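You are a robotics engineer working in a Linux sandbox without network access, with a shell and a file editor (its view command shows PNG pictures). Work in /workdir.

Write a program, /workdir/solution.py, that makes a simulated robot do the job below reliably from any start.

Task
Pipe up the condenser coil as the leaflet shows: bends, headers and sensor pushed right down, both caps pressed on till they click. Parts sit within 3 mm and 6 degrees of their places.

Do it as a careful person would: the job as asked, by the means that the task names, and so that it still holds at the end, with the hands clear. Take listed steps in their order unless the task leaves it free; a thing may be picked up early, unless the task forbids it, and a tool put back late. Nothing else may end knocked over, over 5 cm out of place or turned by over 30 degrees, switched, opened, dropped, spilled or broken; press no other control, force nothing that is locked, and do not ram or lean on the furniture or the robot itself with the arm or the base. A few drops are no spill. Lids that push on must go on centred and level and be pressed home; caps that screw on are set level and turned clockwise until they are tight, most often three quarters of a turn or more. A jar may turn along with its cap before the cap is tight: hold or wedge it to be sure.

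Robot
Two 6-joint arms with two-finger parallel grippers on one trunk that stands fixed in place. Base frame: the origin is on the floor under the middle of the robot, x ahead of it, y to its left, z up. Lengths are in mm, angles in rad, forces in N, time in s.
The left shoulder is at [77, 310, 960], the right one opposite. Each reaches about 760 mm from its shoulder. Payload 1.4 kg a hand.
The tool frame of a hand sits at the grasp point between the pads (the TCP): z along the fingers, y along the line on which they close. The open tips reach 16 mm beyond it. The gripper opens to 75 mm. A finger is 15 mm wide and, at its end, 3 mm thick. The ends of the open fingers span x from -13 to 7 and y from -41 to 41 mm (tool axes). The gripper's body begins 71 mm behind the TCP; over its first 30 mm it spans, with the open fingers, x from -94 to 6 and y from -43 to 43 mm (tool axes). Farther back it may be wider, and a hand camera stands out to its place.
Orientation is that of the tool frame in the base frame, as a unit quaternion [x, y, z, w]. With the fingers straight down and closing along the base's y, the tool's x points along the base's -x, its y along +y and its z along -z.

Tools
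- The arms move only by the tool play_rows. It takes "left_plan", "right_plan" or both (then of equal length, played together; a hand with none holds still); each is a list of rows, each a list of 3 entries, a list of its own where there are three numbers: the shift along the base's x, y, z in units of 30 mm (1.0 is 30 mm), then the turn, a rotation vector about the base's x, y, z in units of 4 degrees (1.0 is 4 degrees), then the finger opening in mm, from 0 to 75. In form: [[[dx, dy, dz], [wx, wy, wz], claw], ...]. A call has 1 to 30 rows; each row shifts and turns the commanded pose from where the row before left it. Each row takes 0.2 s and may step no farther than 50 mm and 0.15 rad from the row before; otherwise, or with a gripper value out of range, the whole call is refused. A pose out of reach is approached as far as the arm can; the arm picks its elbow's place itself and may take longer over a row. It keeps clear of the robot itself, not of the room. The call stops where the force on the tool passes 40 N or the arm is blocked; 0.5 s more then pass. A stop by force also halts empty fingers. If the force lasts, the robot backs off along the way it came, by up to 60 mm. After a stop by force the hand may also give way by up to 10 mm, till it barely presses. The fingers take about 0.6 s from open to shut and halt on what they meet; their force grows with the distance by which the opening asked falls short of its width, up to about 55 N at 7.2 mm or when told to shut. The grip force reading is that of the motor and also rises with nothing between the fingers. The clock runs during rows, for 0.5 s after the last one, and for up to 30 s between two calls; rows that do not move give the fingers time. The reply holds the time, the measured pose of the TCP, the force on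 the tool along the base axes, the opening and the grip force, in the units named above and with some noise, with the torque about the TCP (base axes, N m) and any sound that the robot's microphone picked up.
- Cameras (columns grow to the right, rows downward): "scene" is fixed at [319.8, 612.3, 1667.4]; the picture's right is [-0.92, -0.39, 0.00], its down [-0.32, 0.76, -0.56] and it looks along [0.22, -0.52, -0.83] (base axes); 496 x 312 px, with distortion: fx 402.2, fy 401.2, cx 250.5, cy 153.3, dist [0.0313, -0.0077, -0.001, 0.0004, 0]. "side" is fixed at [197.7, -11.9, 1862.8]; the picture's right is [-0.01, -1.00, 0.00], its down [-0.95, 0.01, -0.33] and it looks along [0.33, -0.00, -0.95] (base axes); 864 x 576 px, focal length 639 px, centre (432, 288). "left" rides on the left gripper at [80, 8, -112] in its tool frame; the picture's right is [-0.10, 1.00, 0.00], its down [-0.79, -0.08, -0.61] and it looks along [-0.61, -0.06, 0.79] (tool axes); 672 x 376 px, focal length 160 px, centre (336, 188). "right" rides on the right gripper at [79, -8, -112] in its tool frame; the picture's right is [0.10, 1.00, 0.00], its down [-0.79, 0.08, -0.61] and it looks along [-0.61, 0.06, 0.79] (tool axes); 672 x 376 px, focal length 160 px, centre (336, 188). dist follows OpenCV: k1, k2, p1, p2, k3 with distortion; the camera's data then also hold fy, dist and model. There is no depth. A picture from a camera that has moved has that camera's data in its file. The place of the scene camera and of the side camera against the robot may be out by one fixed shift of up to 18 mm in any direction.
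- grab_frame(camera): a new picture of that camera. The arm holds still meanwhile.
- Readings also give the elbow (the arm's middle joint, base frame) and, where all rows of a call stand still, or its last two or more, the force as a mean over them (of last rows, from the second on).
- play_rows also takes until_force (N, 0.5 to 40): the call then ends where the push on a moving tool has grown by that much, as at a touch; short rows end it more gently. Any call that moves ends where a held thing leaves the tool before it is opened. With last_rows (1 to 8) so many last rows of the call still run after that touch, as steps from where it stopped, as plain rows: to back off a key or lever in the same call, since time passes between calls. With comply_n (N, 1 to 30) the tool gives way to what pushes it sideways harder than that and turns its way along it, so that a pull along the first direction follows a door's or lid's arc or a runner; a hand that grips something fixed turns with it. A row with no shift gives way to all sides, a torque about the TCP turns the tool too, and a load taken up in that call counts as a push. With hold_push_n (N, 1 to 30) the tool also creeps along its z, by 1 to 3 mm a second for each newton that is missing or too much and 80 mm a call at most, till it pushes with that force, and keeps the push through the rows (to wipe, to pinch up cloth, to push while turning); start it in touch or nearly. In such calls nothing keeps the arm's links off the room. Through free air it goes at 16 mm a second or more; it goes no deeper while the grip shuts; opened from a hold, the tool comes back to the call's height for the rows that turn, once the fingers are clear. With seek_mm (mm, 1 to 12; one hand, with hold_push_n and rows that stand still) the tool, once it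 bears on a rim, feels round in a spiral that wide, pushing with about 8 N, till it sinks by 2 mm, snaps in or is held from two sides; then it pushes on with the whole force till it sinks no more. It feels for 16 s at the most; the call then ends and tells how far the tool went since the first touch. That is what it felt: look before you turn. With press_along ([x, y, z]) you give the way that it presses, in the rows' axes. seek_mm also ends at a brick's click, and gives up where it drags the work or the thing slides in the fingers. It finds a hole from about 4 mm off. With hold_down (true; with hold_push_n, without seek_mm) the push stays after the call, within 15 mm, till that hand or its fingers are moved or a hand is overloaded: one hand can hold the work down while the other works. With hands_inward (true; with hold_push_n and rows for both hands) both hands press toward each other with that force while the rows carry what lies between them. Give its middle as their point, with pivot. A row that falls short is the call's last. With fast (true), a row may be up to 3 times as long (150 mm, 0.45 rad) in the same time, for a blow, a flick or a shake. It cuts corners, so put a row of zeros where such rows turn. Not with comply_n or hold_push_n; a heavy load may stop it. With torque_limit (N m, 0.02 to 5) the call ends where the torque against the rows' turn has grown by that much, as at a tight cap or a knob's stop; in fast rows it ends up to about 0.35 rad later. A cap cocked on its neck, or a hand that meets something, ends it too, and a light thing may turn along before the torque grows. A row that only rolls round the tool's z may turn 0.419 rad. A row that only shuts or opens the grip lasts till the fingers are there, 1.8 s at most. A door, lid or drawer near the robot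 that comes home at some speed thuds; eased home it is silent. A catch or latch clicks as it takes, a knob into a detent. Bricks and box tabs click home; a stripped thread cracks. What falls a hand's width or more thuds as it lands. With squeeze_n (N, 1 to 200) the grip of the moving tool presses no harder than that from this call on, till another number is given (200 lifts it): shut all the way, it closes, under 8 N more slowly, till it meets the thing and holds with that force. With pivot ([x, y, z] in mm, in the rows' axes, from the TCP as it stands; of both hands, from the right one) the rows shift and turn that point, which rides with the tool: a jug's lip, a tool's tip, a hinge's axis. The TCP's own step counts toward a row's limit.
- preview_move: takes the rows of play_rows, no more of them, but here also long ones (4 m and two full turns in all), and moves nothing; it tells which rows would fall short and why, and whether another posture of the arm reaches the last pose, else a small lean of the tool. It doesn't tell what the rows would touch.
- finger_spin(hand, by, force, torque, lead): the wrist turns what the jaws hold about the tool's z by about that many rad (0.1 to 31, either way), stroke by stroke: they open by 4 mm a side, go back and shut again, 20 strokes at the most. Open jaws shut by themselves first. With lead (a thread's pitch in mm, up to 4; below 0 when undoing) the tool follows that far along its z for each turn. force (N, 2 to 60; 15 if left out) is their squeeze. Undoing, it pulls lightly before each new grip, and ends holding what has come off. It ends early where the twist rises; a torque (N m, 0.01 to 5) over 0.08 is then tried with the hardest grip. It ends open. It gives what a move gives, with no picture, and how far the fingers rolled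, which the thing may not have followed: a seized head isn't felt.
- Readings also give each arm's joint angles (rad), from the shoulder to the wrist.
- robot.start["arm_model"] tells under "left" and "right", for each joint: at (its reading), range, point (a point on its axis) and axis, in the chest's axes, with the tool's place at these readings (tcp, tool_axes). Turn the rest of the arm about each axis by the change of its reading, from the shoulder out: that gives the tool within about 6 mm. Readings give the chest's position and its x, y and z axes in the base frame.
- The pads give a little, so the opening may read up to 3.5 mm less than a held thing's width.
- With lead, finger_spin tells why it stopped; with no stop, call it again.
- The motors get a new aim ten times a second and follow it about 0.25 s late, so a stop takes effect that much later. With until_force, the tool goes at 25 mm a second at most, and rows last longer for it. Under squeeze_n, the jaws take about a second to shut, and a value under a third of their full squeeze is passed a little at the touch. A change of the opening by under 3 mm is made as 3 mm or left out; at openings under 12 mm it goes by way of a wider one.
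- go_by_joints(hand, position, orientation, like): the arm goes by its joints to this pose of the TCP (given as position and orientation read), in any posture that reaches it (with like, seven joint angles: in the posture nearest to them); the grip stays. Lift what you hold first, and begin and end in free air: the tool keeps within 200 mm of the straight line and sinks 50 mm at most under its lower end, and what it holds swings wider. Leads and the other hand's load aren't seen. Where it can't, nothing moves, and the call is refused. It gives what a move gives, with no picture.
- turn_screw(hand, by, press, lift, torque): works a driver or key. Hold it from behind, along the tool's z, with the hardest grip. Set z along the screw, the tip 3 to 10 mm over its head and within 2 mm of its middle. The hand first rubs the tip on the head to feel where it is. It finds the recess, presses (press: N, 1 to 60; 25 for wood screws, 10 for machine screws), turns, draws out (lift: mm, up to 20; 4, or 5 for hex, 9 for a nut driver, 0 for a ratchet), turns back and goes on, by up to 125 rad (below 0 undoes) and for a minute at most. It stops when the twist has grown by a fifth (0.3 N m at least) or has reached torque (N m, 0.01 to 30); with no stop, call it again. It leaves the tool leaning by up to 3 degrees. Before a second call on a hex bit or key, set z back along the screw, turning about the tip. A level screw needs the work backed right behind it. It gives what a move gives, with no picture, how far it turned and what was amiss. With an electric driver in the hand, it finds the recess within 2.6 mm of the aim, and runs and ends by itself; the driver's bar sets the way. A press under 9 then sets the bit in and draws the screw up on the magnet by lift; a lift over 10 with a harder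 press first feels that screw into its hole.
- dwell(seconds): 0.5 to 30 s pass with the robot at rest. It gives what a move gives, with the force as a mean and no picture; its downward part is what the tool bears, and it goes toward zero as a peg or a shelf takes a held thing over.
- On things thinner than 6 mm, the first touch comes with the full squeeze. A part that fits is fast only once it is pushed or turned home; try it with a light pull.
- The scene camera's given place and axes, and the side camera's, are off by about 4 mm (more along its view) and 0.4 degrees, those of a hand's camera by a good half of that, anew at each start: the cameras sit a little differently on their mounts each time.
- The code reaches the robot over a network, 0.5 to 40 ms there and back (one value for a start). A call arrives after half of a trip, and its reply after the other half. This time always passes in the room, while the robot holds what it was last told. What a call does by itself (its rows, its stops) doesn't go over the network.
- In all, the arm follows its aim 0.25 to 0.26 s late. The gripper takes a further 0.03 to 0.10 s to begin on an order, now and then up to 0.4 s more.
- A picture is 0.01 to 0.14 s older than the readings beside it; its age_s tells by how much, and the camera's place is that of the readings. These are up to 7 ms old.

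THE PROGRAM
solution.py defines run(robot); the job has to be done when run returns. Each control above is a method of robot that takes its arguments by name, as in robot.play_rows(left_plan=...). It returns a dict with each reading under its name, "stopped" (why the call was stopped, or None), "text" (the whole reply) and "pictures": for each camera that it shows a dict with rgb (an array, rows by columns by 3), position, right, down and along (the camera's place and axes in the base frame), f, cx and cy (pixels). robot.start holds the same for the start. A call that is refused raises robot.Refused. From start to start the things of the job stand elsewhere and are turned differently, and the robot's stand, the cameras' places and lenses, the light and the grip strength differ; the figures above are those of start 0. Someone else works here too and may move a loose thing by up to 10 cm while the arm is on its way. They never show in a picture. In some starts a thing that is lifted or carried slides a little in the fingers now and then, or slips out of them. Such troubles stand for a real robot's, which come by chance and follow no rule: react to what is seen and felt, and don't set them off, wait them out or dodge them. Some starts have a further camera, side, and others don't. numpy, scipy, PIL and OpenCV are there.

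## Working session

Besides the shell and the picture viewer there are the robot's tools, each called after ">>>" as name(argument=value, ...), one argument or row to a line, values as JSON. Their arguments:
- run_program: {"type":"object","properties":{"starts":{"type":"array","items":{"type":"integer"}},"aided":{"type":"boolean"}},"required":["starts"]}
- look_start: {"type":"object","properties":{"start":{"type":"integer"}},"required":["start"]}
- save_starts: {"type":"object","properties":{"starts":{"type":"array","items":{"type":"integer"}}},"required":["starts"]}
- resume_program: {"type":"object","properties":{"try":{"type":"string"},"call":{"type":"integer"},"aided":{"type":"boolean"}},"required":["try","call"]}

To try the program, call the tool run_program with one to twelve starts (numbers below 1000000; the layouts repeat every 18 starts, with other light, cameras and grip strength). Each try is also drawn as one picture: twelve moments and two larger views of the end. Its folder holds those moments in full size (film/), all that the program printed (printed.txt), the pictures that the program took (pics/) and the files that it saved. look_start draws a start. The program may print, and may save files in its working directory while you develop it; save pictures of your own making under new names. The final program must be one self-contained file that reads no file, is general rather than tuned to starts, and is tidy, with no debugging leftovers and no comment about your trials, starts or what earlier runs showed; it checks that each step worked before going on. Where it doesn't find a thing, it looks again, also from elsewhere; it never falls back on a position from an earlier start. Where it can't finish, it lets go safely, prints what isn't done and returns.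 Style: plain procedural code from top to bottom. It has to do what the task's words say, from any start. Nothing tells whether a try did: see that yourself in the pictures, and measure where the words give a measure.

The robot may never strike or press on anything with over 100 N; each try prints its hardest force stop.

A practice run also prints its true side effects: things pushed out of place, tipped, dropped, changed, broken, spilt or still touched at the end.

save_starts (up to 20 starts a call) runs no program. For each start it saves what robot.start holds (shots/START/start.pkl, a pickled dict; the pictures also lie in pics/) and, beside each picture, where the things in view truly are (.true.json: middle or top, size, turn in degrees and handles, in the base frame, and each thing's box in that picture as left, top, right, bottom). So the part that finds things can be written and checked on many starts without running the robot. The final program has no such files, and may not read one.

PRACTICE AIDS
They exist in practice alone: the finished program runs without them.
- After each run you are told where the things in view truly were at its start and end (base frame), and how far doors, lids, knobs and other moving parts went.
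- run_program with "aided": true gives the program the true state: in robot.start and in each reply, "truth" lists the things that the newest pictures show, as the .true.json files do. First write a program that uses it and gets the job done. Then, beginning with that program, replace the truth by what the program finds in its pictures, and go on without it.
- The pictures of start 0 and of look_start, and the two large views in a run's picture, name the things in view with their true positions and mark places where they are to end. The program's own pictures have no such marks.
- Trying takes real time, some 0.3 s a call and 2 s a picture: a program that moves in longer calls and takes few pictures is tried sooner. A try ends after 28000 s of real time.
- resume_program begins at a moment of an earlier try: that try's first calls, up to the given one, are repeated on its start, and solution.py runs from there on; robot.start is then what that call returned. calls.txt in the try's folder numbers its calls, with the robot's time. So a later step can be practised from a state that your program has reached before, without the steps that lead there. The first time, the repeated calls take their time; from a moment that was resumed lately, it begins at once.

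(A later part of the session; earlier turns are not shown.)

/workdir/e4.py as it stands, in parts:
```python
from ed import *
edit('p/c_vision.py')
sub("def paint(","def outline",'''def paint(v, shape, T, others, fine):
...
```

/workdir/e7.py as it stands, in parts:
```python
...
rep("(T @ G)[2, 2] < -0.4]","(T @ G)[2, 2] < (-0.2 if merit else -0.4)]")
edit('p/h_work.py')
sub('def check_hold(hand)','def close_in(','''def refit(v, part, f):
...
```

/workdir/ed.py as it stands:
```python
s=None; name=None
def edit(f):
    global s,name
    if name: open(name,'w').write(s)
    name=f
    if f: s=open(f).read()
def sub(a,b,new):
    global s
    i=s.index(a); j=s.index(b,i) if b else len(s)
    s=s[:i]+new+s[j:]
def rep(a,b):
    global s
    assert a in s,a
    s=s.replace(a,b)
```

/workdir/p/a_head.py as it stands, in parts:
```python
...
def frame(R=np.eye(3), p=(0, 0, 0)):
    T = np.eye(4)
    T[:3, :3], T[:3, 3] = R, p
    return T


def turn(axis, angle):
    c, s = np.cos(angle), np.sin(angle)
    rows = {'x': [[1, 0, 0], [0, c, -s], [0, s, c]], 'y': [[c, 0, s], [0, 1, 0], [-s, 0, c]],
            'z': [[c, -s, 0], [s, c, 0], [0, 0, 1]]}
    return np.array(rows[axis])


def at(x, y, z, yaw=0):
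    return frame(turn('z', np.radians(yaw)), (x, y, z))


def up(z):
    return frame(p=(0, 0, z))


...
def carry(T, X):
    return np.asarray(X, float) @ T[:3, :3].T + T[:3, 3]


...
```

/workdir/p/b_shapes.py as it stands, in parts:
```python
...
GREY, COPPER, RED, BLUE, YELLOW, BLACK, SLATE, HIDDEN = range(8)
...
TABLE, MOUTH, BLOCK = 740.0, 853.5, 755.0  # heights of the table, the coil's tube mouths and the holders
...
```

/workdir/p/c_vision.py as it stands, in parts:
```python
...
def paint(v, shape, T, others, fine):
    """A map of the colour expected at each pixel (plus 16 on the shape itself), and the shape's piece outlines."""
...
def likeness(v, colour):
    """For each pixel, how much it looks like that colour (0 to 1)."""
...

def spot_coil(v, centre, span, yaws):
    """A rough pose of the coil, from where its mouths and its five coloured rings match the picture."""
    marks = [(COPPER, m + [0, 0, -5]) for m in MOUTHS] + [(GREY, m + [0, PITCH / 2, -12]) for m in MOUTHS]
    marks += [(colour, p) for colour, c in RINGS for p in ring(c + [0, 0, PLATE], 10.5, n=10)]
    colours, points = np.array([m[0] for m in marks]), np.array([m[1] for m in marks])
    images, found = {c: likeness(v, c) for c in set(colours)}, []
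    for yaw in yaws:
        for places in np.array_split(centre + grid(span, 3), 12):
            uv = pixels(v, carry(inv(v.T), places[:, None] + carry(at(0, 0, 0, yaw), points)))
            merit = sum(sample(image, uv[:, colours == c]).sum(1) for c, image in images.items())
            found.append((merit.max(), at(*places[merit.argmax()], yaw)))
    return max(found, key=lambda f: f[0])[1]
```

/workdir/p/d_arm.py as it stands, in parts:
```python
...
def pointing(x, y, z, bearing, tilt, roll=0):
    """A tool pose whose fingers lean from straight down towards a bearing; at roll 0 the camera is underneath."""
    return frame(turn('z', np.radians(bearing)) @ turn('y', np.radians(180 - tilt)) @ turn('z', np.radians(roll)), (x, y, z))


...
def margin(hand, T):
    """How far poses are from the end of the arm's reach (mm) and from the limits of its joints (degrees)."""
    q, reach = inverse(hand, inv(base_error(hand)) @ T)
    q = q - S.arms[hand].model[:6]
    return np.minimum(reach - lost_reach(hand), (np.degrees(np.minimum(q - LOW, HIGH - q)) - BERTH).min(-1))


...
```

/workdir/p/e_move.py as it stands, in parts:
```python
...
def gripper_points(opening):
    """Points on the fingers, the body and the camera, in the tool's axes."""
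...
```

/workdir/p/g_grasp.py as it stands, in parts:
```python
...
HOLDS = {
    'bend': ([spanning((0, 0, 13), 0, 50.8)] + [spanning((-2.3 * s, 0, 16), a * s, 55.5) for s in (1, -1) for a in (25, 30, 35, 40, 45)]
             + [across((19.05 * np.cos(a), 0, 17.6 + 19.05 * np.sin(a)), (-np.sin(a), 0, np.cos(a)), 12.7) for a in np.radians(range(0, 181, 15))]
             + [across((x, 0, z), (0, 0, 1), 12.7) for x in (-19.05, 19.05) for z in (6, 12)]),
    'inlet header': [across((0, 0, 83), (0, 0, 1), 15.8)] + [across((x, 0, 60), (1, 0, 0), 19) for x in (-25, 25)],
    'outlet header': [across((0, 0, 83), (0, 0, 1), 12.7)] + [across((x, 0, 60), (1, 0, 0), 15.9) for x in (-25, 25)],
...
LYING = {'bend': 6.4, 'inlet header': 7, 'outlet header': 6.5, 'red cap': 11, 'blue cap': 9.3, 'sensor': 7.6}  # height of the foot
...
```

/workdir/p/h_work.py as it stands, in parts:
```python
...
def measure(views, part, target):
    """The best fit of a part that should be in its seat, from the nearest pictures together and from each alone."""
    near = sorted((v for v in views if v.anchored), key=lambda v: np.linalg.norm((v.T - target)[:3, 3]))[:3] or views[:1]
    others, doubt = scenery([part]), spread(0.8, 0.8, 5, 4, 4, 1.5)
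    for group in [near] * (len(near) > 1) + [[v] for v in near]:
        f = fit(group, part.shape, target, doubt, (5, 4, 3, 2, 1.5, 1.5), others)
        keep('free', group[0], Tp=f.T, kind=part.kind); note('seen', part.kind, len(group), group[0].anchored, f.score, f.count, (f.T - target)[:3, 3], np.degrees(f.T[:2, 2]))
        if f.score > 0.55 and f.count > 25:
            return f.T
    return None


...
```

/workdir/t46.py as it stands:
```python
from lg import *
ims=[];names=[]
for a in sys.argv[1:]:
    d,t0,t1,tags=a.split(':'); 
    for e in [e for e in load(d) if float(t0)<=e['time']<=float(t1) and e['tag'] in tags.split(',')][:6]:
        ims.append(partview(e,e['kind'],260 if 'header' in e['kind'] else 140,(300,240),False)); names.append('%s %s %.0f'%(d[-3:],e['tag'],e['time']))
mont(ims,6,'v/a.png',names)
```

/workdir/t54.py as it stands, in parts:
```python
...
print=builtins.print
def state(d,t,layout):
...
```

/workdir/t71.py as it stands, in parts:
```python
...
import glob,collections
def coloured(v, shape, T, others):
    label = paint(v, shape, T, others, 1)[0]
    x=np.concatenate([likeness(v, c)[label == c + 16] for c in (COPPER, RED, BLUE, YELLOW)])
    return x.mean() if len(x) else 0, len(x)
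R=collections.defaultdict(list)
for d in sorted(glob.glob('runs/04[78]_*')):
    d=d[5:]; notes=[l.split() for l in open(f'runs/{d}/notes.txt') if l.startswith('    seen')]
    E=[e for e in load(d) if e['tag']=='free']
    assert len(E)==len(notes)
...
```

```bash
cd /workdir && cat > /tmp/e1.py <<'E'
exec(open('ed.py').read())
edit('p/c_vision.py')
rep('''def spot_coil(''','''def coloured(v, shape, T, others):
    """How far the picture has the shape's colours where the shape should show (0 to 1)."""
    label = paint(v, shape, T, others, 1)[0]
    inside = np.concatenate([likeness(v, colour)[label == colour + 16] for colour in (COPPER, RED, BLUE, YELLOW)])
    return inside.sum() / (len(inside) + 1)


def spot_coil(''')
edit('p/h_work.py')
rep("        if f.score > 0.55 and f.count > 25:","        if f.score > 0.55 and f.count > 25 and max(coloured(v, part.shape, f.T, others) for v in group) > 0.3:")
edit(None)
E
python3 /tmp/e1.py; cat t15.py | head -40; cat > t72.py <<'E'
from t54 import *
jobs=state('048_start330',1392,330%18)
for kind in ('bend','inlet header','sensor','blue cap'):
  T=at(400,-240,0)@up(TABLE+LYING[kind])@frame(turn('y',np.pi/2))@at(0,0,0,90)
  R=pointing(*carry(T, HOLDS[kind][0][0]) + [0, 0, 8], np.degrees(np.arctan2(*-T[1::-1, 2])), 35, 180)
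  print(kind,carry(R,gripper_points(60))[:,2].min(),margin('right',R))
E
python3 t72.py
```

```text
from t10 import *
def scene(s,skip_bends=True):
    st=pickle.load(open(f'shots/{s}/start.pkl','rb'))
    S.robot=SimpleNamespace(start=st); S.reading=st; S.random=np.random.default_rng(0)
    S.arms, S.parts, S.fixtures, S.heard, S.busy = {}, [], [], [], None
    v = view(st['pictures']['scene'])
    S.coil = spot_coil(v, np.array([640, 25, MOUTH]), (150, 225, 0), range(-12, 13, 4))
    for h in SIDE: set_up_arm(h)
    for t in gettruth(s):
        for kind,key in KEY.items():
            if key in t['name']:
                T=at(*t['centre'][:2],t['foot_top_z'][0],t['yaw'])
                if 'header' in kind: S.fixtures+=moved(box(SLATE,(-102,-22,-5),(102,22,10)),T)
                S.parts.append(SimpleNamespace(kind=kind,shape=SHAPES[kind],T=T,done=False,seated=False,grip=None))
    S.fixtures+=moved(box(SLATE,(-25,-25,TABLE),(25,25,BLOCK)),at(S.coil[0,3]-35,S.coil[1,3]-345,0))
    jobs=list_jobs()
    if skip_bends:
        for p,j in zip([p for p in S.parts if p.kind=='bend'],jobs): p.T=j.seat; p.done=p.seated=True
    return jobs
if __name__=='__main__':
  for s in range(18):
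    jobs=scene(s)
    for j,c in ((10,'red cap'),(11,'blue cap')):
        job=jobs[j]; h=[p for p in S.parts if p.kind==job.kind][0]; cap=[p for p in S.parts if p.kind==c][0]
        if within_reach(cap,cap.T,relief([h,cap]),35): h.T=job.seat; continue
        t=time.time(); o=plan([h],job.seat,0,rake_wish(h,cap))
        if not o: print(s,c,'NO PLAN'); continue
        print(s,c,cap.T[:2,3],end=' '); say_plan(o)
        arm=S.arms[o.hand]; h.grip=inv(camera_mount(o.hand))@inv(o.grasp.T); arm.held=h; h.T=None; arm.opening=0; S.reading[o.hand+'_width']=15
        for k in range(6):
            if within_reach(cap,cap.T,relief([cap]),37): break
            r=plan_stroke(o.hand,cap)
            if r is None: print('   no stroke'); break
            st,pull=r; P=frame(p=cap.T[:3,3]*[1,1,0])@st
            print('     yaw',round(yaw_of(P)),'pull',pull[:2],'margin',margin(o.hand,holding(o.hand,np.array([P,up(35)@P]))),'gap',clearance(relief([cap]),holding(o.hand,P)[None],hand_points(o.hand)),'cam',carry(o.grasp.T,SIGHT[-1]))
            cap.T=frame(p=pull*(1-(BEHIND-16)/np.linalg.norm(pull)))@cap.T
        print('     %.0fs'%(time.time()-t)); arm.held=None; h.T=job.seat
bend 736.7049558005677 -12.206097516198723
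inlet header 737.3049558005678 -66.34005564110265
sensor 737.9049558005678 -20.644776789143013
blue cap 739.6049558005677 -10.202278578019671
```

```bash
cd /workdir && for f in runs/048_*/notes.txt runs/02[89]_*/notes.txt runs/03[0-3]_*/notes.txt; do awk -v f=$f '/^PLAN/{plan=$0} /^    rest/{r=$NF; p=plan; w=1} /^    stood/{s=$0} w&&/^    found/{print substr(f,6,12), substr(p,1,75), "| rest lean", r, "|", s, "| next", $2, $3; w=0} w&&/^[a-z]/{print substr(f,6,12), substr(p,1,75), "| rest lean", r, "|", s, "|", $0; w=0}' $f; done | grep -v "lean 0 tilt" | cut -c1-230
```

```text
048_start325 PLAN 276s VIA bend left 71 [450. 189. 763.] lean 90 tilt -16 cant 0 50.8 66 | rest lean 90.0 |     stood [-2.08 -0.96  0.11] [  0.16 -57.29] | next 0.93 149
048_start325 PLAN 353s VIA bend left 157 [428. 300. 747.] lean 90 tilt -32 cant 0 50.8 6 | rest lean 7.0 |     stood [ 0.31 -1.06  0.33] [ 5.7  -3.53] | next 0.99 253
048_start326 PLAN 284s VIA bend left 172 [455. 160. 747.] lean 16 tilt -4 cant 0 12.7 28 | rest lean 0.0 |     stood [-1.29  0.27  2.61] [0.21 0.04] | next 1.0 285
048_start326 PLAN 919s VIA bend right 173 [ 473. -226.  750.] lean 16 tilt 4 cant 2 12.7 | rest lean 0 |     stood [-1.29  0.27  2.61] [0.21 0.04] | bend: there is no place to leave the part 976.7 []
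048_start326 PLAN 919s VIA bend right 173 [ 473. -226.  750.] lean 16 tilt 4 cant 2 12.7 | rest lean 0.0 |     stood [-5.37 -1.46  0.52] [0.95 0.68] | next 0.99 301
048_start326 PLAN 1378s VIA inlet header left 39 [645. 163. 747.] lean 79 tilt 28 cant 2 | rest lean 90.0 |     stood [-2.02 -0.85  3.08] [ 0.08 57.3 ] | inlet header: the part is not seen where it was left 1489.3 []
048_start326 PLAN 2147s VIA blue cap right 75 [ 589. -458.  749.] lean 90 tilt 36 cant 2 | rest lean 90.0 |     stood [-4.13 -0.35 -0.41] [ 28.78 -49.54] | next 1.0 57
048_start326 PLAN 2218s VIA blue cap right 163 [ 371. -300.  749.] lean 90 tilt -40 cant | rest lean 0.0 |     stood [-6.48 -0.6  -1.28] [1.04 0.17] | next 0.98 105
048_start330 PLAN 294s VIA bend left 70 [588. 298. 747.] lean 91 tilt 20 cant 0 55.5 71. | rest lean 90.0 |     stood [-7.58  1.33 -1.44] [-49.7   28.49] | next 0.98 255
048_start330 PLAN 461s VIA bend left 148 [363. 273. 746.] lean 90 tilt 40 cant 0 50.8 66 | rest lean 7.0 |     stood [-3.06  2.26  0.94] [-0.07 -7.83] | next 0.95 125
048_start330 PLAN 1115s VIA bend right 148 [ 447. -263.  747.] lean 91 tilt 48 cant 0 50 | rest lean 7.0 |     stood [ 3.35 -0.    0.76] [-0.35  6.84] | next 0.11 28
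048_start330 PLAN 1392s VIA bend right 85 [ 406. -228.  747.] lean 91 tilt -4 cant -1 55 | rest lean 90.0 |     stood [-1.89 -1.88 -0.44] [57.29  0.02] | next 0.99 187
048_start330 PLAN 1664s VIA bend right 84 [ 417. -214.  746.] lean 91 tilt -12 cant 0 55 | rest lean 90.0 |     stood [-0.16 -1.88  0.29] [57.3  -0.15] | next 0.97 172
048_start330 PLAN 1752s VIA bend right 86 [ 401. -243.  746.] lean 91 tilt -16 cant 0 55 | rest lean 90.0 |     stood [ 0.13  0.64 -0.4 ] [57.3  -0.11] | next 0.97 175
048_start330 PLAN 1841s VIA bend right 84 [ 421. -238.  747.] lean 91 tilt -16 cant 0 55 | rest lean 90.0 |     stood [-1.16 -0.81 -0.13] [-28.8   49.53] | next 0.98 152
048_start330 PLAN 1927s VIA bend right 165 [ 400. -242.  747.] lean 90 tilt -40 cant 0 5 | rest lean 0.0 |     stood [ 0.37 -0.17 -0.45] [-0.25 -0.46] | next 0.2 58
048_start333 PLAN 580s VIA bend left 77 [471. 322. 747.] lean 90 tilt 0 cant 0 55.5 71.5 | rest lean 90.0 |     stood [-3.39  0.15 -0.23] [-28.28 -49.83] | next 0.97 165
048_start333 PLAN 675s VIA bend left 150 [367. 330. 746.] lean 90 tilt -36 cant 0 50.8 6 | rest lean 7.0 |     stood [ 0.4  -0.41  0.13] [ 3.42 -6.04] | next 0.99 272
048_start333 PLAN 1040s VIA bend left 38 [560.  15. 747.] lean 90 tilt 32 cant 0 12.7 28 | rest lean 90.0 |     stood [-6.43  0.01 -1.52] [  0.23 -57.3 ] | next 0.99 168
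048_start333 PLAN 1169s VIA bend left 163 [361. 331. 747.] lean 91 tilt -32 cant 0 50.8  | rest lean 7.0 |     stood [-0.47 -0.02  0.9 ] [ 6.13 -3.64] | next 0.97 198
048_start334 PLAN 954s VIA bend right 69 [ 508. -213.  762.] lean 90 tilt 4 cant 0 55.5  | rest lean 90.0 |  | bend: the part is not in the hand 1005.0 []
048_start334 PLAN 1247s VIA bend right 140 [ 481. -244.  747.] lean 90 tilt 40 cant 0 50 | rest lean 7.0 |     stood [0.89 3.56 1.69] [ 0.07 -7.99] | next 0.95 130
048_start334 PLAN 1361s VIA bend right 172 [ 507. -167.  748.] lean 17 tilt 24 cant -1 1 | rest lean 0.0 |     stood [-4.24 -1.23 -0.56] [0.59 0.32] | next 0.64 118
048_start337 PLAN 507s VIA bend right 64 [ 507. -236.  746.] lean 90 tilt 16 cant 0 50.8 | rest lean 90.0 |     stood [-3.25  1.47 -0.45] [  0.48 -57.29] | next 0.93 148
048_start337 PLAN 590s VIA bend right 149 [ 366. -328.  747.] lean 90 tilt -40 cant 0 50 | rest lean 0.0 |     stood [-1.65  0.84 -0.16] [ 0.36 -0.09] | next 0.94 260
048_start337 PLAN 925s VIA bend right 163 [ 448. -192.  762.] lean 90 tilt -40 cant 0 50 | rest lean 0.0 |     stood [-1.88  1.25 -0.58] [ 0.34 -0.44] | next 0.97 237
048_start337 PLAN 1185s VIA inlet header left 156 [629. 245. 747.] lean 16 tilt 33 cant  | rest lean 0.0 |     stood [-6.57  0.56 -0.59] [ 1.22 -0.07] | next 0.92 732
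048_start337 PLAN 1682s VIA blue cap right 126 [ 699. -437.  749.] lean 90 tilt 48 cant  | rest lean 0.0 |     stood [-0.76  1.43  1.86] [ 0.17 -0.36] | next 0.99 106
048_start339 PLAN 346s VIA bend left -38 [566. 235. 747.] lean 90 tilt 28 cant 0 12.7 28 | rest lean 90.0 |     stood [-5.11  1.63 -2.27] [ -0.03 -57.29] | next 1.0 163
048_start339 PLAN 472s VIA bend left 140 [359. 242. 747.] lean 91 tilt -32 cant 0 50.8 6 | rest lean 7.0 |     stood [-1.54  0.44  0.23] [ 3.74 -6.28] | next 0.96 274
048_start339 PLAN 826s VIA bend left 175 [503. 231. 747.] lean 15 tilt 20 cant 0 12.7 28 | rest lean 0.0 |     stood [-3.94  0.71  1.83] [ 0.7  -0.22] | next 0.98 267
048_start339 PLAN 1222s VIA bend left 141 [502. 278. 762.] lean 90 tilt 40 cant 0 50.8 6 | rest lean 7.0 |     stood [0.58 3.57 1.73] [-0.68 -7.76] | next 1.0 267
048_start339 PLAN 1647s VIA inlet header left 52 [637. 423. 759.] lean 93 tilt 32 cant 3 | rest lean 90.0 |     stood [-2.06  0.39  1.58] [-49.53 -28.8 ] | inlet header: the part is not seen where it was left 1782.3 []
048_start339 PLAN 3322s VIA sensor right 163 [ 708. -230.  749.] lean 90 tilt 44 cant -1 | rest lean 0.0 |     stood [-1.69  0.06  0.09] [0.19 0.07] | next 0.15 20
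048_start339 PLAN 3570s VIA sensor right 180 [ 499. -357.  749.] lean 90 tilt 36 cant -3 | rest lean 0.0 |     stood [ 1.33 -0.08  1.97] [-0.12 -0.34] | next 1.0 144
048_start340 PLAN 1129s VIA bend left 63 [508. 209. 746.] lean 90 tilt 20 cant 0 12.7 28 | rest lean 90.0 |     stood [-1.74 -0.03 -1.26] [-0.11 57.3 ] | next 1.0 154
048_start340 PLAN 1221s VIA bend left 139 [367. 331. 747.] lean 91 tilt -40 cant 0 50.8  | rest lean 0.0 |     stood [-0.45 -0.79  0.07] [ 0.12 -0.17] | next 0.94 252
048_start340 PLAN 2215s VIA bend left 38 [ 512. -118.  747.] lean 90 tilt 44 cant 0 12.7 | rest lean 7.0 |     stood [0.43 1.09 1.42] [ 0.02 -7.05] | next 0.77 120
048_start340 PLAN 2806s VIA bend left 145 [373. 332. 747.] lean 90 tilt -32 cant 0 50.8  | rest lean 7.0 |     stood [-0.81  0.6   0.85] [ 3.62 -6.28] | next 0.44 45
048_start340 PLAN 3321s VIA inlet header left -54 [713. 264. 759.] lean 96 tilt 48 cant  | rest lean 90.0 |     stood [10.21  2.3  14.71] [ 49.86 -28.16] | next 0.84 519
048_start340 PLAN 3437s VIA inlet header left 69 [544. 385. 760.] lean 97 tilt 28 cant - | rest lean 90.0 |     stood [12.12  0.75 14.71] [ 49.59 -28.64] | next 0.83 504
048_start340 PLAN 3528s VIA inlet header left 73 [544. 397. 762.] lean 98 tilt 32 cant - | rest lean 90.0 |     stood [ 8.5   1.05 14.28] [ 49.51 -28.8 ] | next 0.89 578
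048_start340 PLAN 3627s VIA inlet header left 75 [537. 396. 761.] lean 97 tilt 24 cant - | rest lean 90.0 |     stood [ 8.5   1.05 14.28] [ 49.51 -28.8 ] | inlet header: there is no place to leave the part 3824.1 []
048_start340 PLAN 3627s VIA inlet header left 75 [537. 396. 761.] lean 97 tilt 24 cant - | rest lean 90.0 |     stood [ 8.5   1.05 14.28] [ 49.51 -28.8 ] | there is no place to leave the part
048_start340 PLAN 3627s VIA inlet header left 75 [537. 396. 761.] lean 97 tilt 24 cant - | rest lean 90.0 |     stood [ 8.5   1.05 14.28] [ 49.51 -28.8 ] | there is no place to leave the part
048_start340 PLAN 4050s VIA inlet header left 63 [527. 392. 762.] lean 98 tilt 37 cant 8 | rest lean 90.0 |     stood [0.24 1.26 2.78] [ -0.16 -57.3 ] | inlet header: the part is not seen where it was left 4121.8 []
048_start340 PLAN 4321s VIA inlet header left 76 [641. 333. 748.] lean 87 tilt 40 cant - | rest lean 90.0 |     stood [-0.5   2.32  2.84] [  0.36 -57.29] | inlet header: the part is not seen where it was left 4398.1 []
048_start340 PLAN 4592s VIA inlet header left 67 [641. 333. 747.] lean 87 tilt 32 cant - | rest lean 90.0 |     stood [-0.21  0.69  3.19] [ -0.12 -57.3 ] | inlet header: the part is not seen where it was left 4660.9 []
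048_start340 PLAN 4852s VIA inlet header left 81 [641. 333. 748.] lean 87 tilt 32 cant - | rest lean 90.0 |     stood [0.4  0.96 3.09] [ -0.04 -57.3 ] | inlet header: the part is not seen where it was left 4928.3 []
048_start340 PLAN 5110s VIA inlet header left 73 [642. 332. 748.] lean 87 tilt 40 cant - | rest lean 90.0 |     stood [ 0.46 -1.11  2.69] [ -0.15 -57.3 ] | next 0.8 562
048_start340 PLAN 5179s VIA inlet header left 62 [642. 330. 747.] lean 88 tilt 36 cant - | rest lean 90.0 |     stood [0.07 0.17 2.85] [ -0.18 -57.3 ] | inlet header: the part is not seen where it was left 5258.8 []
048_start340 PLAN 5808s VIA blue cap right 156 [ 487. -260.  749.] lean 90 tilt -32 cant | rest lean 7.0 |     stood [-6.9  -2.43 -0.77] [ 7.12 -2.6 ] | next 0.97 98
028_start217 PLAN 253s VIA bend left -63 [574. 259. 746.] lean 90 tilt 19 cant 6 12.7 ma | rest lean 90.0 |     stood [-5.43 -1.95 -2.83] [ 0.33 57.29] | next 0.57 91
028_start217 PLAN 367s VIA bend left 135 [425. 298. 746.] lean 90 tilt -39 cant 0 50.8 m | rest lean 0.0 |     stood [-5.43 -1.95 -2.83] [ 0.33 57.29] | bend: a move was stopped 395.2 []
028_start217 PLAN 540s VIA bend left 57 [404. 266. 746.] lean 90 tilt -18 cant 0 50.8 ma | rest lean 90.0 |     stood [-0.78 -1.66 -0.74] [  0.17 -57.29] | next 0.97 179
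028_start217 PLAN 766s VIA bend left 124 [431. 309. 746.] lean 91 tilt -30 cant 0 50.8 m | rest lean 7.0 |     stood [ 0.3  -1.13 -0.62] [ 3.39 -6.21] | next 0.96 260
```

```bash
cd /workdir && grep -n "^[a-zA-Z]\|STOP\|stray\|maybe\|rest\|stood\|grip\|found\|lack" runs/048_start340/notes.txt | sed -n 1,140p | cut -c1-175
```

```text
2:PLAN 66s  bend left 85 [453. 236. 746.] lean 0 tilt 44 cant 0 50.8 66.8 margin [21. 30.] gap [4. 2.] sight 1.0 
3:    found 0.96 150 [ 0.22 -0.72  0.52  0.01  0.01  0.06]
5:    found 0.92 113 [ 0.55  0.42 -0.45 -0.01  0.02  0.01]
7:    found 0.88 104 [-0.32 -0.1  -0.38 -0.03 -0.02 -0.1 ]
9:    grip 49.3 50.8
11:DROP bend travel 6 31 [498. 231. 824.] 110.6 0.0
12:bend: the part is not in the hand 118.3 []
24:    maybe bend 0.68 [583.48 225.43 752.76]
25:    stray bend 0.75 311 [586.33 198.17 754.87] [-0.02  0.98 -0.21] flat 0.46 198
26:PLAN 286s VIA bend left -195 [586. 198. 755.] lean 102 tilt 22 cant 10 12.7 17.7 margin [36. 36.] gap [0. 0.] sight 0.0 
27:    found 0.8 60 [ 0.09 -0.3  -1.42 -0.01  0.2  -0.02]
29:    found 0.79 22 [-0.29 -0.38  0.33  0.02 -0.03  0.01]
35:    found 0.63 81 [-1.85  0.09  0.1  -0.02  0.   -0.03]
42:    found 0.56 74 [ 0.04 -0.    0.27 -0.01  0.02 -0.04]
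49:    found 0.55 73 [ 0.27 -0.28  0.13  0.    0.07 -0.09]
51:    STOP stopped in row 1 (left hand): the force on the tool passed its limit at 40 N (the readings are from after the stop); the commanded pose is now the measured one
52:    grip 0.0 12.7
58:    found 0.53 68 [-0.28  0.34 -0.22 -0.01  0.02 -0.03]
65:    found 0.53 68 [ 0.09  0.35 -0.29 -0.03  0.05 -0.07]
72:    found 0.52 69 [ 0.11  0.05 -0.54 -0.    0.04 -0.03]
74:    grip 0.0 12.7
80:    found 0.13 18 [-0.63  0.23 -0.16 -0.    0.    0.  ]
81:bend: the part is not where it was 436.8 []
82:    lack 5.04 (0, 200) [558.01 218.8  820.7 ] 8.0 [544.02 225.32 824.81]
92:    maybe inlet header 0.65 [621.96 288.   802.15]
93:    stray inlet header 0.08 232 [623.75 293.3  749.76] [-0.03  0.    1.  ] flat 0.07 194
94:    maybe inlet header 0.29 [690.2  325.47 783.42]
95:    stray inlet header 0.25 341 [693.66 305.5  806.86] [-0.01  1.   -0.06] flat 0.3 438
96:    maybe bend 0.66 [599.56 220.85 750.09]
97:    stray bend 0.63 829 [599.62 191.74 756.19] [ 0.    0.96 -0.27] flat 0.26 316
98:PLAN 652s VIA bend left -51 [600. 192. 756.] lean 105 tilt 29 cant -6 12.7 17.7 margin [60. 60.] gap [0. 0.] sight 1.0 
100:    found 0.22 44 [-13.51   0.13  -2.84  -0.01  -0.13   0.04]
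101:bend: the part is not where it was 667.1 []
109:    maybe inlet header 0.39 [675.33 202.52 756.21]
110:    lack 3.55 (0, 30) [647.11 226.47 836.25] 6.0 [632.08 184.82 837.15]
111:    stray inlet header 0.11 186 [560.06 176.57 803.49] [-0.88  0.39  0.28] flat 0.1 149
112:    maybe inlet header 0.33 [662.14 197.51 782.38]
113:    stray inlet header 0.4 694 [691.57 255.17 765.47] [ 0.06 -0.98 -0.19] flat 0.28 471
114:    maybe bend 0.77 [556.1  242.06 744.16]
115:    lack 24.87 (0, 120) [564.35 242.34 810.59] 4.0 [543.38 180.04 840.79]
116:    STOP stopped in row 2 (left hand): the force on the tool passed its limit at 44 N (the readings are from after the stop); the commanded pose is now the measured one
117:    lack 25.67 (70, 200) [522.57 211.15 847.71] 4.0 [541.8  173.87 838.66]
118:    stray bend 0.52 506 [535.21 223.97 742.56] [-0.03  1.    0.08] flat 0.54 538
119:    maybe bend 0.58 [613.02 229.97 756.76]
120:    lack 1.65 (120, 0) [615.62 231.05 850.43] 8.0 [612.59 187.82 844.97]
121:    stray bend 0.27 200 [632.01 258.03 754.39] [-0.43  0.9   0.  ] flat 0.16 126
122:    maybe bend 0.44 [692.21 199.06 758.3 ]
123:    stray bend 0.2 171 [652.12 232.22 768.74] [ 0.12 -0.99  0.01] flat 0.11 98
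124:PLAN 934s VIA bend left 75 [534. 225. 746.] lean 90 tilt -4 cant 0 55.5 71.5 margin [17. 17.] gap [4. 4.] sight 1.0 
126:    found 0.13 25 [-9.94  0.06 -0.42 -0.   -0.07  0.  ]
127:bend: the part is not where it was 949.7 []
134:    maybe inlet header 0.43 [625.3  209.16 793.05]
135:    stray inlet header 0.66 802 [712.89 263.79 758.34] [-0.02  0.99 -0.1 ] flat 0.49 582
136:    maybe bend 0.75 [518.39 234.   745.47]
137:    stray bend 0.8 730 [508.4  208.85 746.59] [ 0.01 -1.   -0.01] flat 0.78 709
138:PLAN 1129s VIA bend left 63 [508. 209. 746.] lean 90 tilt 20 cant 0 12.7 28.7 margin [41. 41.] gap [2. 2.] sight 1.0 
139:    found 0.94 205 [-0.56  0.09  1.73 -0.08 -0.21 -0.01]
141:    found 0.88 196 [ 0.25 -0.87 -1.52 -0.12 -0.14  0.02]
144:    found 0.9 200 [-0.17  0.5  -0.05 -0.11  0.03 -0.01]
150:    found 0.93 205 [-0.03  0.11 -0.39 -0.09  0.04  0.01]
152:    grip 13.3 12.7
155:    rest -10.0 [370.  330.  746.4] 90.0
159:    stood [-1.74 -0.03 -1.26] [-0.11 57.3 ]
160:    stray bend 0.79 899 [366.57 331.36 746.95] [-0.01 -1.   -0.03] flat 0.79 899
161:PLAN 1221s VIA bend left 139 [367. 331. 747.] lean 91 tilt -40 cant 0 50.8 66.8 margin [30. 30.] gap [2. 2.] sight 1.0 
162:    found 1.0 154 [-0.23 -0.98 -1.03  0.01 -0.02 -0.  ]
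164:    found 0.99 192 [ 0.11 -0.36 -0.41  0.    0.09 -0.  ]
166:    found 0.97 222 [ 0.01 -0.01  0.12  0.    0.04 -0.  ]
169:    found 0.97 224 [-0.17  0.16  0.26  0.02  0.04  0.01]
175:    found 0.96 225 [ 0.21  0.09 -0.56  0.01  0.02  0.  ]
177:    grip 49.4 50.8
180:    rest 166.5 [370. 330. 740.] 0.0
185:    stood [-0.45 -0.79  0.07] [ 0.12 -0.17]
186:PLAN 1305s  bend left 109 [370. 329. 740.] lean 0 tilt 50 cant 0 50.8 66.8 margin [21. 50.] gap [6. 2.] sight 1.0 
187:    found 0.94 252 [-0.87 -1.    0.17  0.03  0.04 -0.13]
189:    found 0.93 212 [ 0.62 -0.    0.1   0.04 -0.05 -0.01]
192:    found 0.83 161 [-0.63 -0.42 -0.09  0.01 -0.   -0.02]
194:    grip 49.3 50.8
209:PLAN 1370s  bend left 90 [452. 194. 747.] lean 0 tilt 60 cant 0 12.7 28.7 margin [33. 11.] gap [ 6. 12.] sight 1.0 
210:    found 0.98 225 [-2.48  0.53 -0.99  0.06 -0.01 -0.93]
213:    found 0.81 134 [-0.41 -0.09  0.29 -0.    0.   -0.15]
215:    found 0.96 176 [ 0.57  0.95 -0.75 -0.02 -0.02 -0.01]
217:    grip 11.0 12.7
218:DROP bend glide 6 29 [451. 196. 766.] 1396.8 10.7
219:bend: the arm is held up 1396.8 []
222:    rest 170.0 [370. 330. 740.] 0.0
228:    stood [-0.34  0.83  0.34] [ 0.25 -0.28]
230:    maybe inlet header 0.43 [627.85 209.52 791.44]
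231:    stray inlet header 0.68 864 [712.46 263.71 758.49] [ 0.02 -0.99 -0.1 ] flat 0.49 597
232:PLAN 1583s  bend left 107 [374. 331. 741.] lean 0 tilt 34 cant 0 50.8 66.8 margin [37. 46.] gap [6. 2.] sight 1.0 
233:    found 0.95 243 [-0.34  2.51 -0.79 -0.08  0.07 -0.05]
235:    found 0.95 240 [-0.93 -1.4   0.38 -0.08  0.04  0.09]
237:    found 0.94 238 [-0.41 -0.33 -0.01 -0.03  0.02 -0.07]
239:    grip 49.3 50.8
258:PLAN 1661s  bend right 100 [ 453. -142.  746.] lean 0 tilt 48 cant 0 12.7 28.7 margin [46. 32.] gap [ 6. 12.] sight 1.0 
259:    found 0.92 218 [-2.59  0.21 -0.25 -0.08  0.01  0.35]
262:    found 0.88 177 [ 1.21 -1.18 -1.1  -0.05 -0.02  0.06]
264:    found 0.7 129 [ 0.22  0.53 -0.09 -0.05 -0.02  0.12]
266:    grip 11.0 12.7
268:DROP bend travel 10 20 [550. -64. 918.] 1700.6 0.0
269:bend: the part is not in the hand 1708.9 ['heard: thud']
280:    maybe inlet header 0.43 [627.67 211.02 791.24]
281:    stray inlet header 0.65 833 [712.59 263.62 758.78] [ 0.02 -0.99 -0.1 ] flat 0.47 562
282:    maybe bend 0.68 [504.31 -69.76 747.7 ]
283:    stray bend 0.91 433 [515.25 -95.72 748.61] [ 0.03 -1.   -0.03] flat 0.83 396
284:PLAN 1913s VIA bend right -47 [515. -96. 749.] lean 92 tilt 24 cant -2 12.7 28.7 margin [59. 59.] gap [0. 0.] sight 0.6 
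285:    found 0.89 159 [-0.82 -0.2  -0.37  0.04  0.17  0.02]
287:    found 0.86 138 [ 0.11  0.1  -0.44 -0.02 -0.01  0.05]
292:    found 0.89 141 [-0.63  0.78  0.01 -0.03  0.12 -0.07]
298:    found 0.92 140 [-0.55  0.7  -0.17  0.    0.07  0.03]
304:    found 0.86 120 [-0.38  0.49  0.1   0.02  0.01  0.03]
306:    grip 0.0 12.7
312:    found 0.08 12 [ 0.1  -0.26  0.37  0.   -0.   -0.01]
313:bend: the part is not where it was 2007.0 []
320:    maybe inlet header 0.43 [626.82 209.04 793.72]
321:    stray inlet header 0.67 851 [712.43 263.7  758.55] [ 0.03 -0.99 -0.1 ] flat 0.47 573
322:    maybe bend 0.68 [506.5  -90.02 746.32]
324:    stray bend 0.29 139 [504.08 -93.24 788.47] [-0.14  0.03 -0.99] flat 0.29 139
325:    maybe bend 0.39 [ 512.65 -102.16  805.7 ]
326:    stray bend 0.93 526 [ 512.15 -118.47  747.4 ] [ 0.01  1.   -0.02] flat 0.92 513
327:PLAN 2215s VIA bend left 38 [ 512. -118.  747.] lean 90 tilt 44 cant 0 12.7 18.7 margin [24. 24.] gap [0. 0.] sight 1.0 
328:    lack 6.0 (120, 0) [ 511.09 -101.06  873.96] 12.0 [ 492.53 -130.61  921.7 ]
329:    found 0.86 230 [-0.46  0.57  1.03  0.03  0.38 -0.11]
331:    found 0.82 201 [-0.81 -0.85  0.18  0.14  0.03 -0.02]
336:    found 0.79 177 [ 0.54  0.45 -0.4   0.11  0.01 -0.09]
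342:    found 0.81 177 [ 0.66 -0.24 -0.55  0.1   0.03  0.01]
348:    found 0.81 174 [ 0.42 -0.55 -0.44  0.08  0.04 -0.02]
350:    grip 11.7 12.7
355:    rest 159.5 [370. 330. 740.] 7.0
359:    stood [0.43 1.09 1.42] [ 0.02 -7.05]
360:PLAN 2348s  bend right 105 [444. -17. 747.] lean 0 tilt 51 cant 0 12.7 28.7 margin [32. 44.] gap [ 6. 12.] sight 1.0 
361:    found 0.77 120 [-15.72  -2.84  -2.73   0.09  -0.01  -1.77]
362:bend: the part is not where it was 2359.4 []
371:    maybe inlet header 0.43 [626.36 208.5  795.2 ]
372:    stray inlet header 0.68 862 [712.55 263.68 758.64] [ 0.02 -0.99 -0.1 ] flat 0.49 590
373:    maybe bend 0.78 [374.82 301.61 747.84]
376:    stray bend 0.74 865 [373.43 331.53 746.7 ] [ 0.    1.   -0.02] flat 0.73 853
377:PLAN 2553s  bend right 99 [618.  12. 838.] lean 4 tilt 47 cant -4 12.7 28.7 margin [31. 33.] gap [4. 2.] sight 1.0 
379:    found 0.32 49 [ 4.48 11.48 -1.92 -0.02  0.    0.02]
380:bend: the part is not where it was 2565.9 []
```

```bash
cd /workdir && sed -n 240,252p runs/048_start330/notes.txt | cut -c1-200; sed -n 376,412p runs/048_start330/notes.txt | cut -c1-200;  python3 t46.py 048_start330:1205:1245:held,pre 048_start330:1985:2035:held,pre 048_start340:2325:2347:held 048_start340:2850:2890:held,pre
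```

```text
    grip 49.3 50.8
    settle [ -8.95  -0.38 -13.47]
    settle [-1.    0.87 -0.57]
    held True [ 0.28  0.34 -0.35] 0.91 203 [-0.8  -0.26 -0.34 -0.11 -0.28 -0.11] 49.3
    rest 157.37 [ 400. -240.  740.] 7.0
    held True [ 0.29  0.24 -0.38] 0.95 214 [-0.75 -0.39 -0.37 -0.41 -0.19 -0.2 ] 49.3
    settle [-1.79  0.59 -0.15]
    held False [0. 0. 0.] 0.95 212 [-0.66 -0.47 -0.5  -0.58 -0.45 -0.16] 49.3
    stood [ 3.35 -0.    0.76] [-0.35  6.84]
PLAN 1232s  bend right 110 [ 403. -237.  740.] lean 0 tilt 57 cant 0 12.7 28.7 margin [22. 23.] gap [ 6. 12.] sight 1.0 
    refit 0.11 28 0.19 47 [ 0.21 -1.24 -1.53  0.98  1.44 -4.89]
    found 0.11 28 [ 5.78 15.91  0.54  0.03 -0.   -0.32]
bend: the part is not where it was 1239.1 []
PLAN 1927s VIA bend right 165 [ 400. -242.  747.] lean 90 tilt -40 cant 0 50.8 66.8 margin [30. 30.] gap [2. 2.] sight 1.0 
    found 0.98 152 [-1.34 -0.15  0.31  0.01  0.17  0.  ]
    settle [1.18 0.35 1.35]
    found 0.96 189 [-0.59 -0.03  0.22  0.01  0.04  0.01]
    settle [ 0.64 -0.58  1.99]
    found 0.96 228 [-0.21  0.62 -1.18 -0.   -0.04  0.  ]
    aside [-1.14 -1.21  2.13]
    settle [0.87 0.73 2.54]
    settle [0.57 0.92 2.55]
    settle [0.48 1.19 2.37]
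    settle [1.46 1.35 2.2 ]
    found 0.97 228 [ 0.11  0.26 -0.25  0.02  0.01 -0.  ]
    aside [-1.    0.17  2.  ]
    settle [1.13 1.89 2.06]
    settle [1.5  1.23 2.07]
    settle [1.29 1.05 1.91]
    settle [1.43 1.37 1.95]
    found 0.97 228 [ 0.09  0.2   0.02  0.02  0.02 -0.  ]
    aside [-1.23  0.29  1.83]
    grip 49.6 50.8
    settle [-4.63 -3.4  -7.97]
    held False [0. 0. 0.] 0.91 186 [ 0.76  0.12  0.1   0.11  0.34 -0.3 ] 49.6
    rest 164.37 [ 400. -240.  740.] 0.0
    held True [ 0.33  0.42 -0.41] 0.85 171 [0.66 0.07 0.37 0.12 0.71 0.12] 49.6
    settle [-0.95 -0.67  0.19]
    piped 0.55 512 [-0.63  0.78 -0.35]
    held False [0. 0. 0.] 0.86 177 [ 0.79 -0.09  0.38  0.53  0.46 -0.12] 49.6
    stood [ 0.37 -0.17 -0.45] [-0.25 -0.46]
PLAN 2025s  bend right 110 [ 400. -240.  740.] lean 0 tilt 57 cant 0 12.7 28.7 margin [19. 23.] gap [ 6. 12.] sight 1.0 
    refit 0.2 58 0.24 77 [ 5.92  0.07 -7.12 -0.08  0.93 -0.39]
    found 0.2 58 [-2.3  10.79 -0.02 -0.08 -0.01 -0.27]
bend: the part is not where it was 2030.7 []
    seen bend 3 True 0.31 94 [-0.21  0.23 -4.05] [-2.06  3.56]
    seen bend 1 True 0.22 27 [-0.17  0.35 -3.59] [-1.87  4.18]
    seen bend 1 True 0.12 10 [-0.03  0.15 -1.64] [-0.34  0.53]
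    seen bend 1 True 0.4 33 [ 0.05  0.08 -4.08] [-0.77  0.35]
    survey [('bend', 1)] inl 0.62 0.88 out 0.60 0.86 ben 0.66 0.92 ben 0.64 0.93 ben 0.62 0.94 ben 0.61 0.94 ben 0.61 0.91 ben 0.61 0.92 ben 0.60 0.95 red 0.87 0.89 blu 0.93 0.99 sen 0.86 0.93
```

View /workdir/v/a.png

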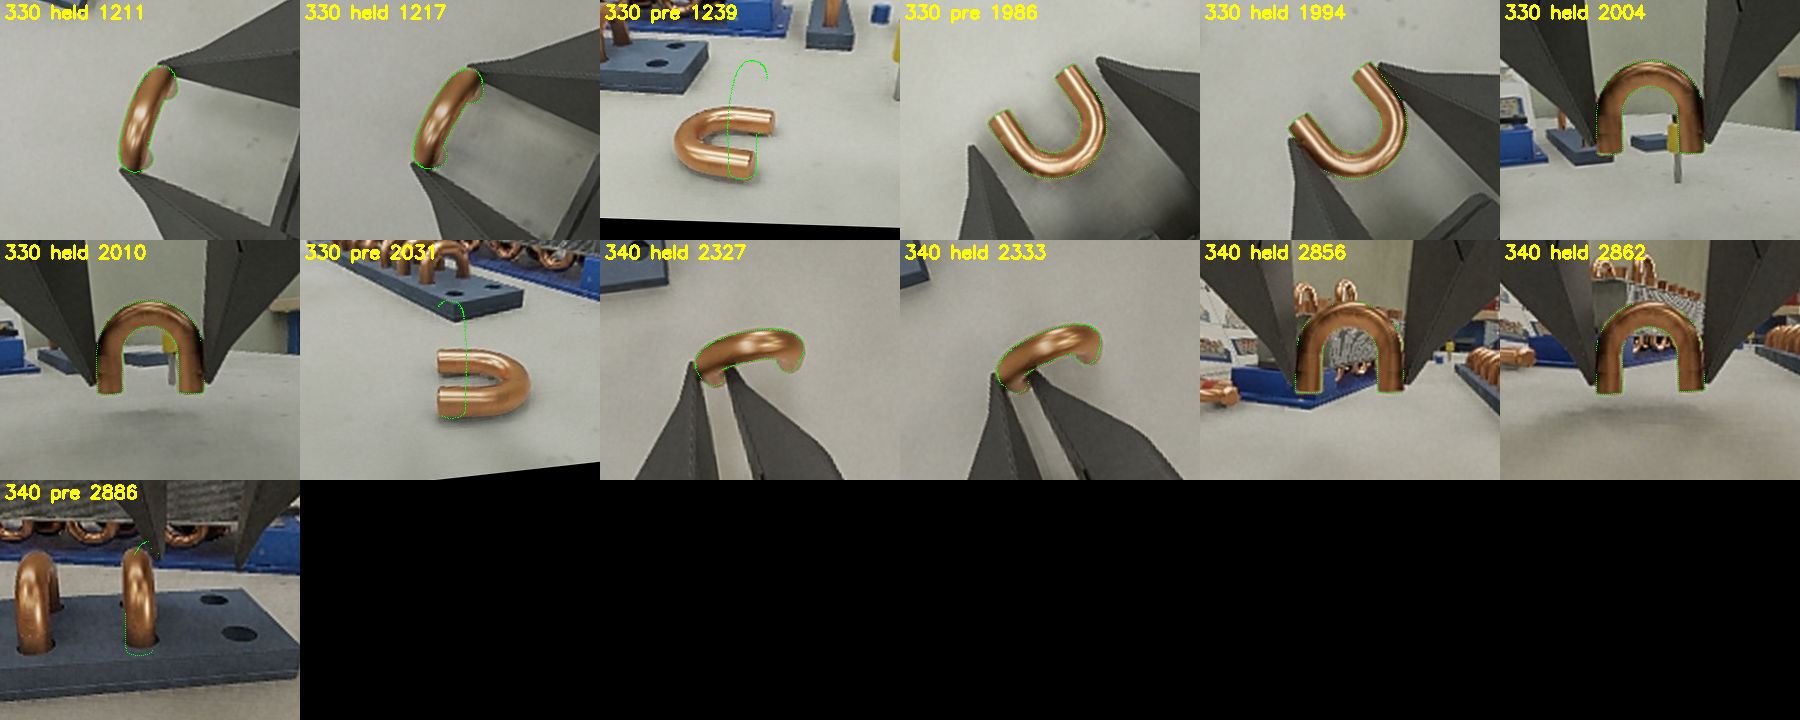

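```bash
cd /workdir && grep -h -B4 -A8 "not seen where it was left" runs/048_start326/notes.txt runs/048_start339/notes.txt | cut -c1-180; grep -h -B2 "not seen where it was left" runs/048_start340/notes.txt | cut -c1-180;  python3 t46.py 048_start326:1480:1490:stray 048_start339:1770:1783:stray 048_start340:4390:4399:stray 048_start340:4650:4661:stray
```

```text
    piped 0.68 107 [ 0.75  0.45 -0.36]
    piped 0.55 79 [-0.33 -0.17  0.11]
    piped 0.24 75 [-2.2  -1.72 -0.08]
    stray inlet header 0.59 1492 [428.5  267.55 745.97] [-0.   -1.    0.05] flat 0.57 1431
inlet header: the part is not seen where it was left 1489.3 []
    seen inlet header 3 True 0.14 181 [ 0.25 -0.41  0.82] [3.14 0.36]
    seen inlet header 1 True 0.15 69 [0.16 0.06 1.42] [ 3.05 -2.31]
    seen inlet header 1 True 0.15 62 [-0.48  0.05  3.69] [-4.48 -1.68]
    seen inlet header 1 True 0.21 83 [ 0.01 -0.16 -2.02] [-0.67  3.53]
    piped 1.0 7 [0.06 0.   0.1 ]
    survey [('inlet header', 1)] out 0.63 0.90 ben 0.60 0.96 ben 0.59 0.93 ben 0.58 0.91 ben 0.58 0.93 ben 0.57 0.92 ben 0.57 0.77 ben 0.56 0.93 red 0.87 0.99 blu 0.92 0.93 sen 0.8
    maybe inlet header 0.71 [433.08 316.2  750.65]
    piped 0.58 80 [0.51 0.27 0.01]
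--
    stood [-2.06  0.39  1.58] [-49.53 -28.8 ]
    piped 0.56 435 [-0.34  0.24  1.16]
    piped 0.38 92 [-0.52 -1.42 -0.49]
    stray inlet header 0.58 1556 [368.25 269.49 746.7 ] [-0.    1.    0.05] flat 0.54 1424
inlet header: the part is not seen where it was left 1782.3 []
    seen inlet header 3 True 0.06 84 [-0.    0.39  2.06] [0.21 1.91]
    seen inlet header 1 True 0.1 44 [-0.02 -0.24  1.53] [0.82 1.65]
    seen inlet header 1 True 0.06 28 [0.01 0.13 2.41] [0.5  0.03]
    seen inlet header 1 True 0.05 20 [-0.03  0.18 -0.77] [-0.37  1.65]
    survey [('inlet header', 1)] out 0.59 0.86 ben 0.77 0.82 ben 0.67 0.93 ben 0.60 0.84 ben 0.56 0.90 ben 0.56 0.85 ben 0.55 0.92 ben 0.55 0.88 red 0.90 0.80 blu 0.90 0.95 sen 0.8
    maybe inlet header 0.61 [325.31 244.12 753.66]
    piped 0.54 411 [-0.26  0.11  1.14]
    stray inlet header 0.56 1590 [368.18 269.25 746.23] [-0.    1.    0.05] flat 0.53 1499
    piped 0.29 241 [0.65 0.15 0.76]
    stray inlet header 0.25 595 [653.95 312.57 795.33] [-0.01  0.64 -0.77] flat 0.2 586
inlet header: the part is not seen where it was left 4121.8 []
--
    piped 0.35 270 [0.73 0.13 0.98]
    stray inlet header 0.39 935 [642.77 333.45 745.79] [ 0.   -1.    0.04] flat 0.4 929
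inlet header: the part is not seen where it was left 4398.1 []
--
    piped 0.3 272 [0.76 0.15 0.8 ]
    stray inlet header 0.45 1070 [642.69 334.11 745.55] [ 0.   -1.    0.05] flat 0.42 1000
inlet header: the part is not seen where it was left 4660.9 []
--
    piped 0.31 261 [0.75 0.18 0.86]
    stray inlet header 0.61 1370 [642.54 331.66 747.19] [ 0.   -1.    0.04] flat 0.6 1342
inlet header: the part is not seen where it was left 4928.3 []
--
    piped 0.3 253 [0.92 0.17 0.81]
    stray inlet header 0.49 1081 [642.99 329.94 746.77] [-0.01  1.    0.04] flat 0.49 1076
inlet header: the part is not seen where it was left 5258.8 []
```

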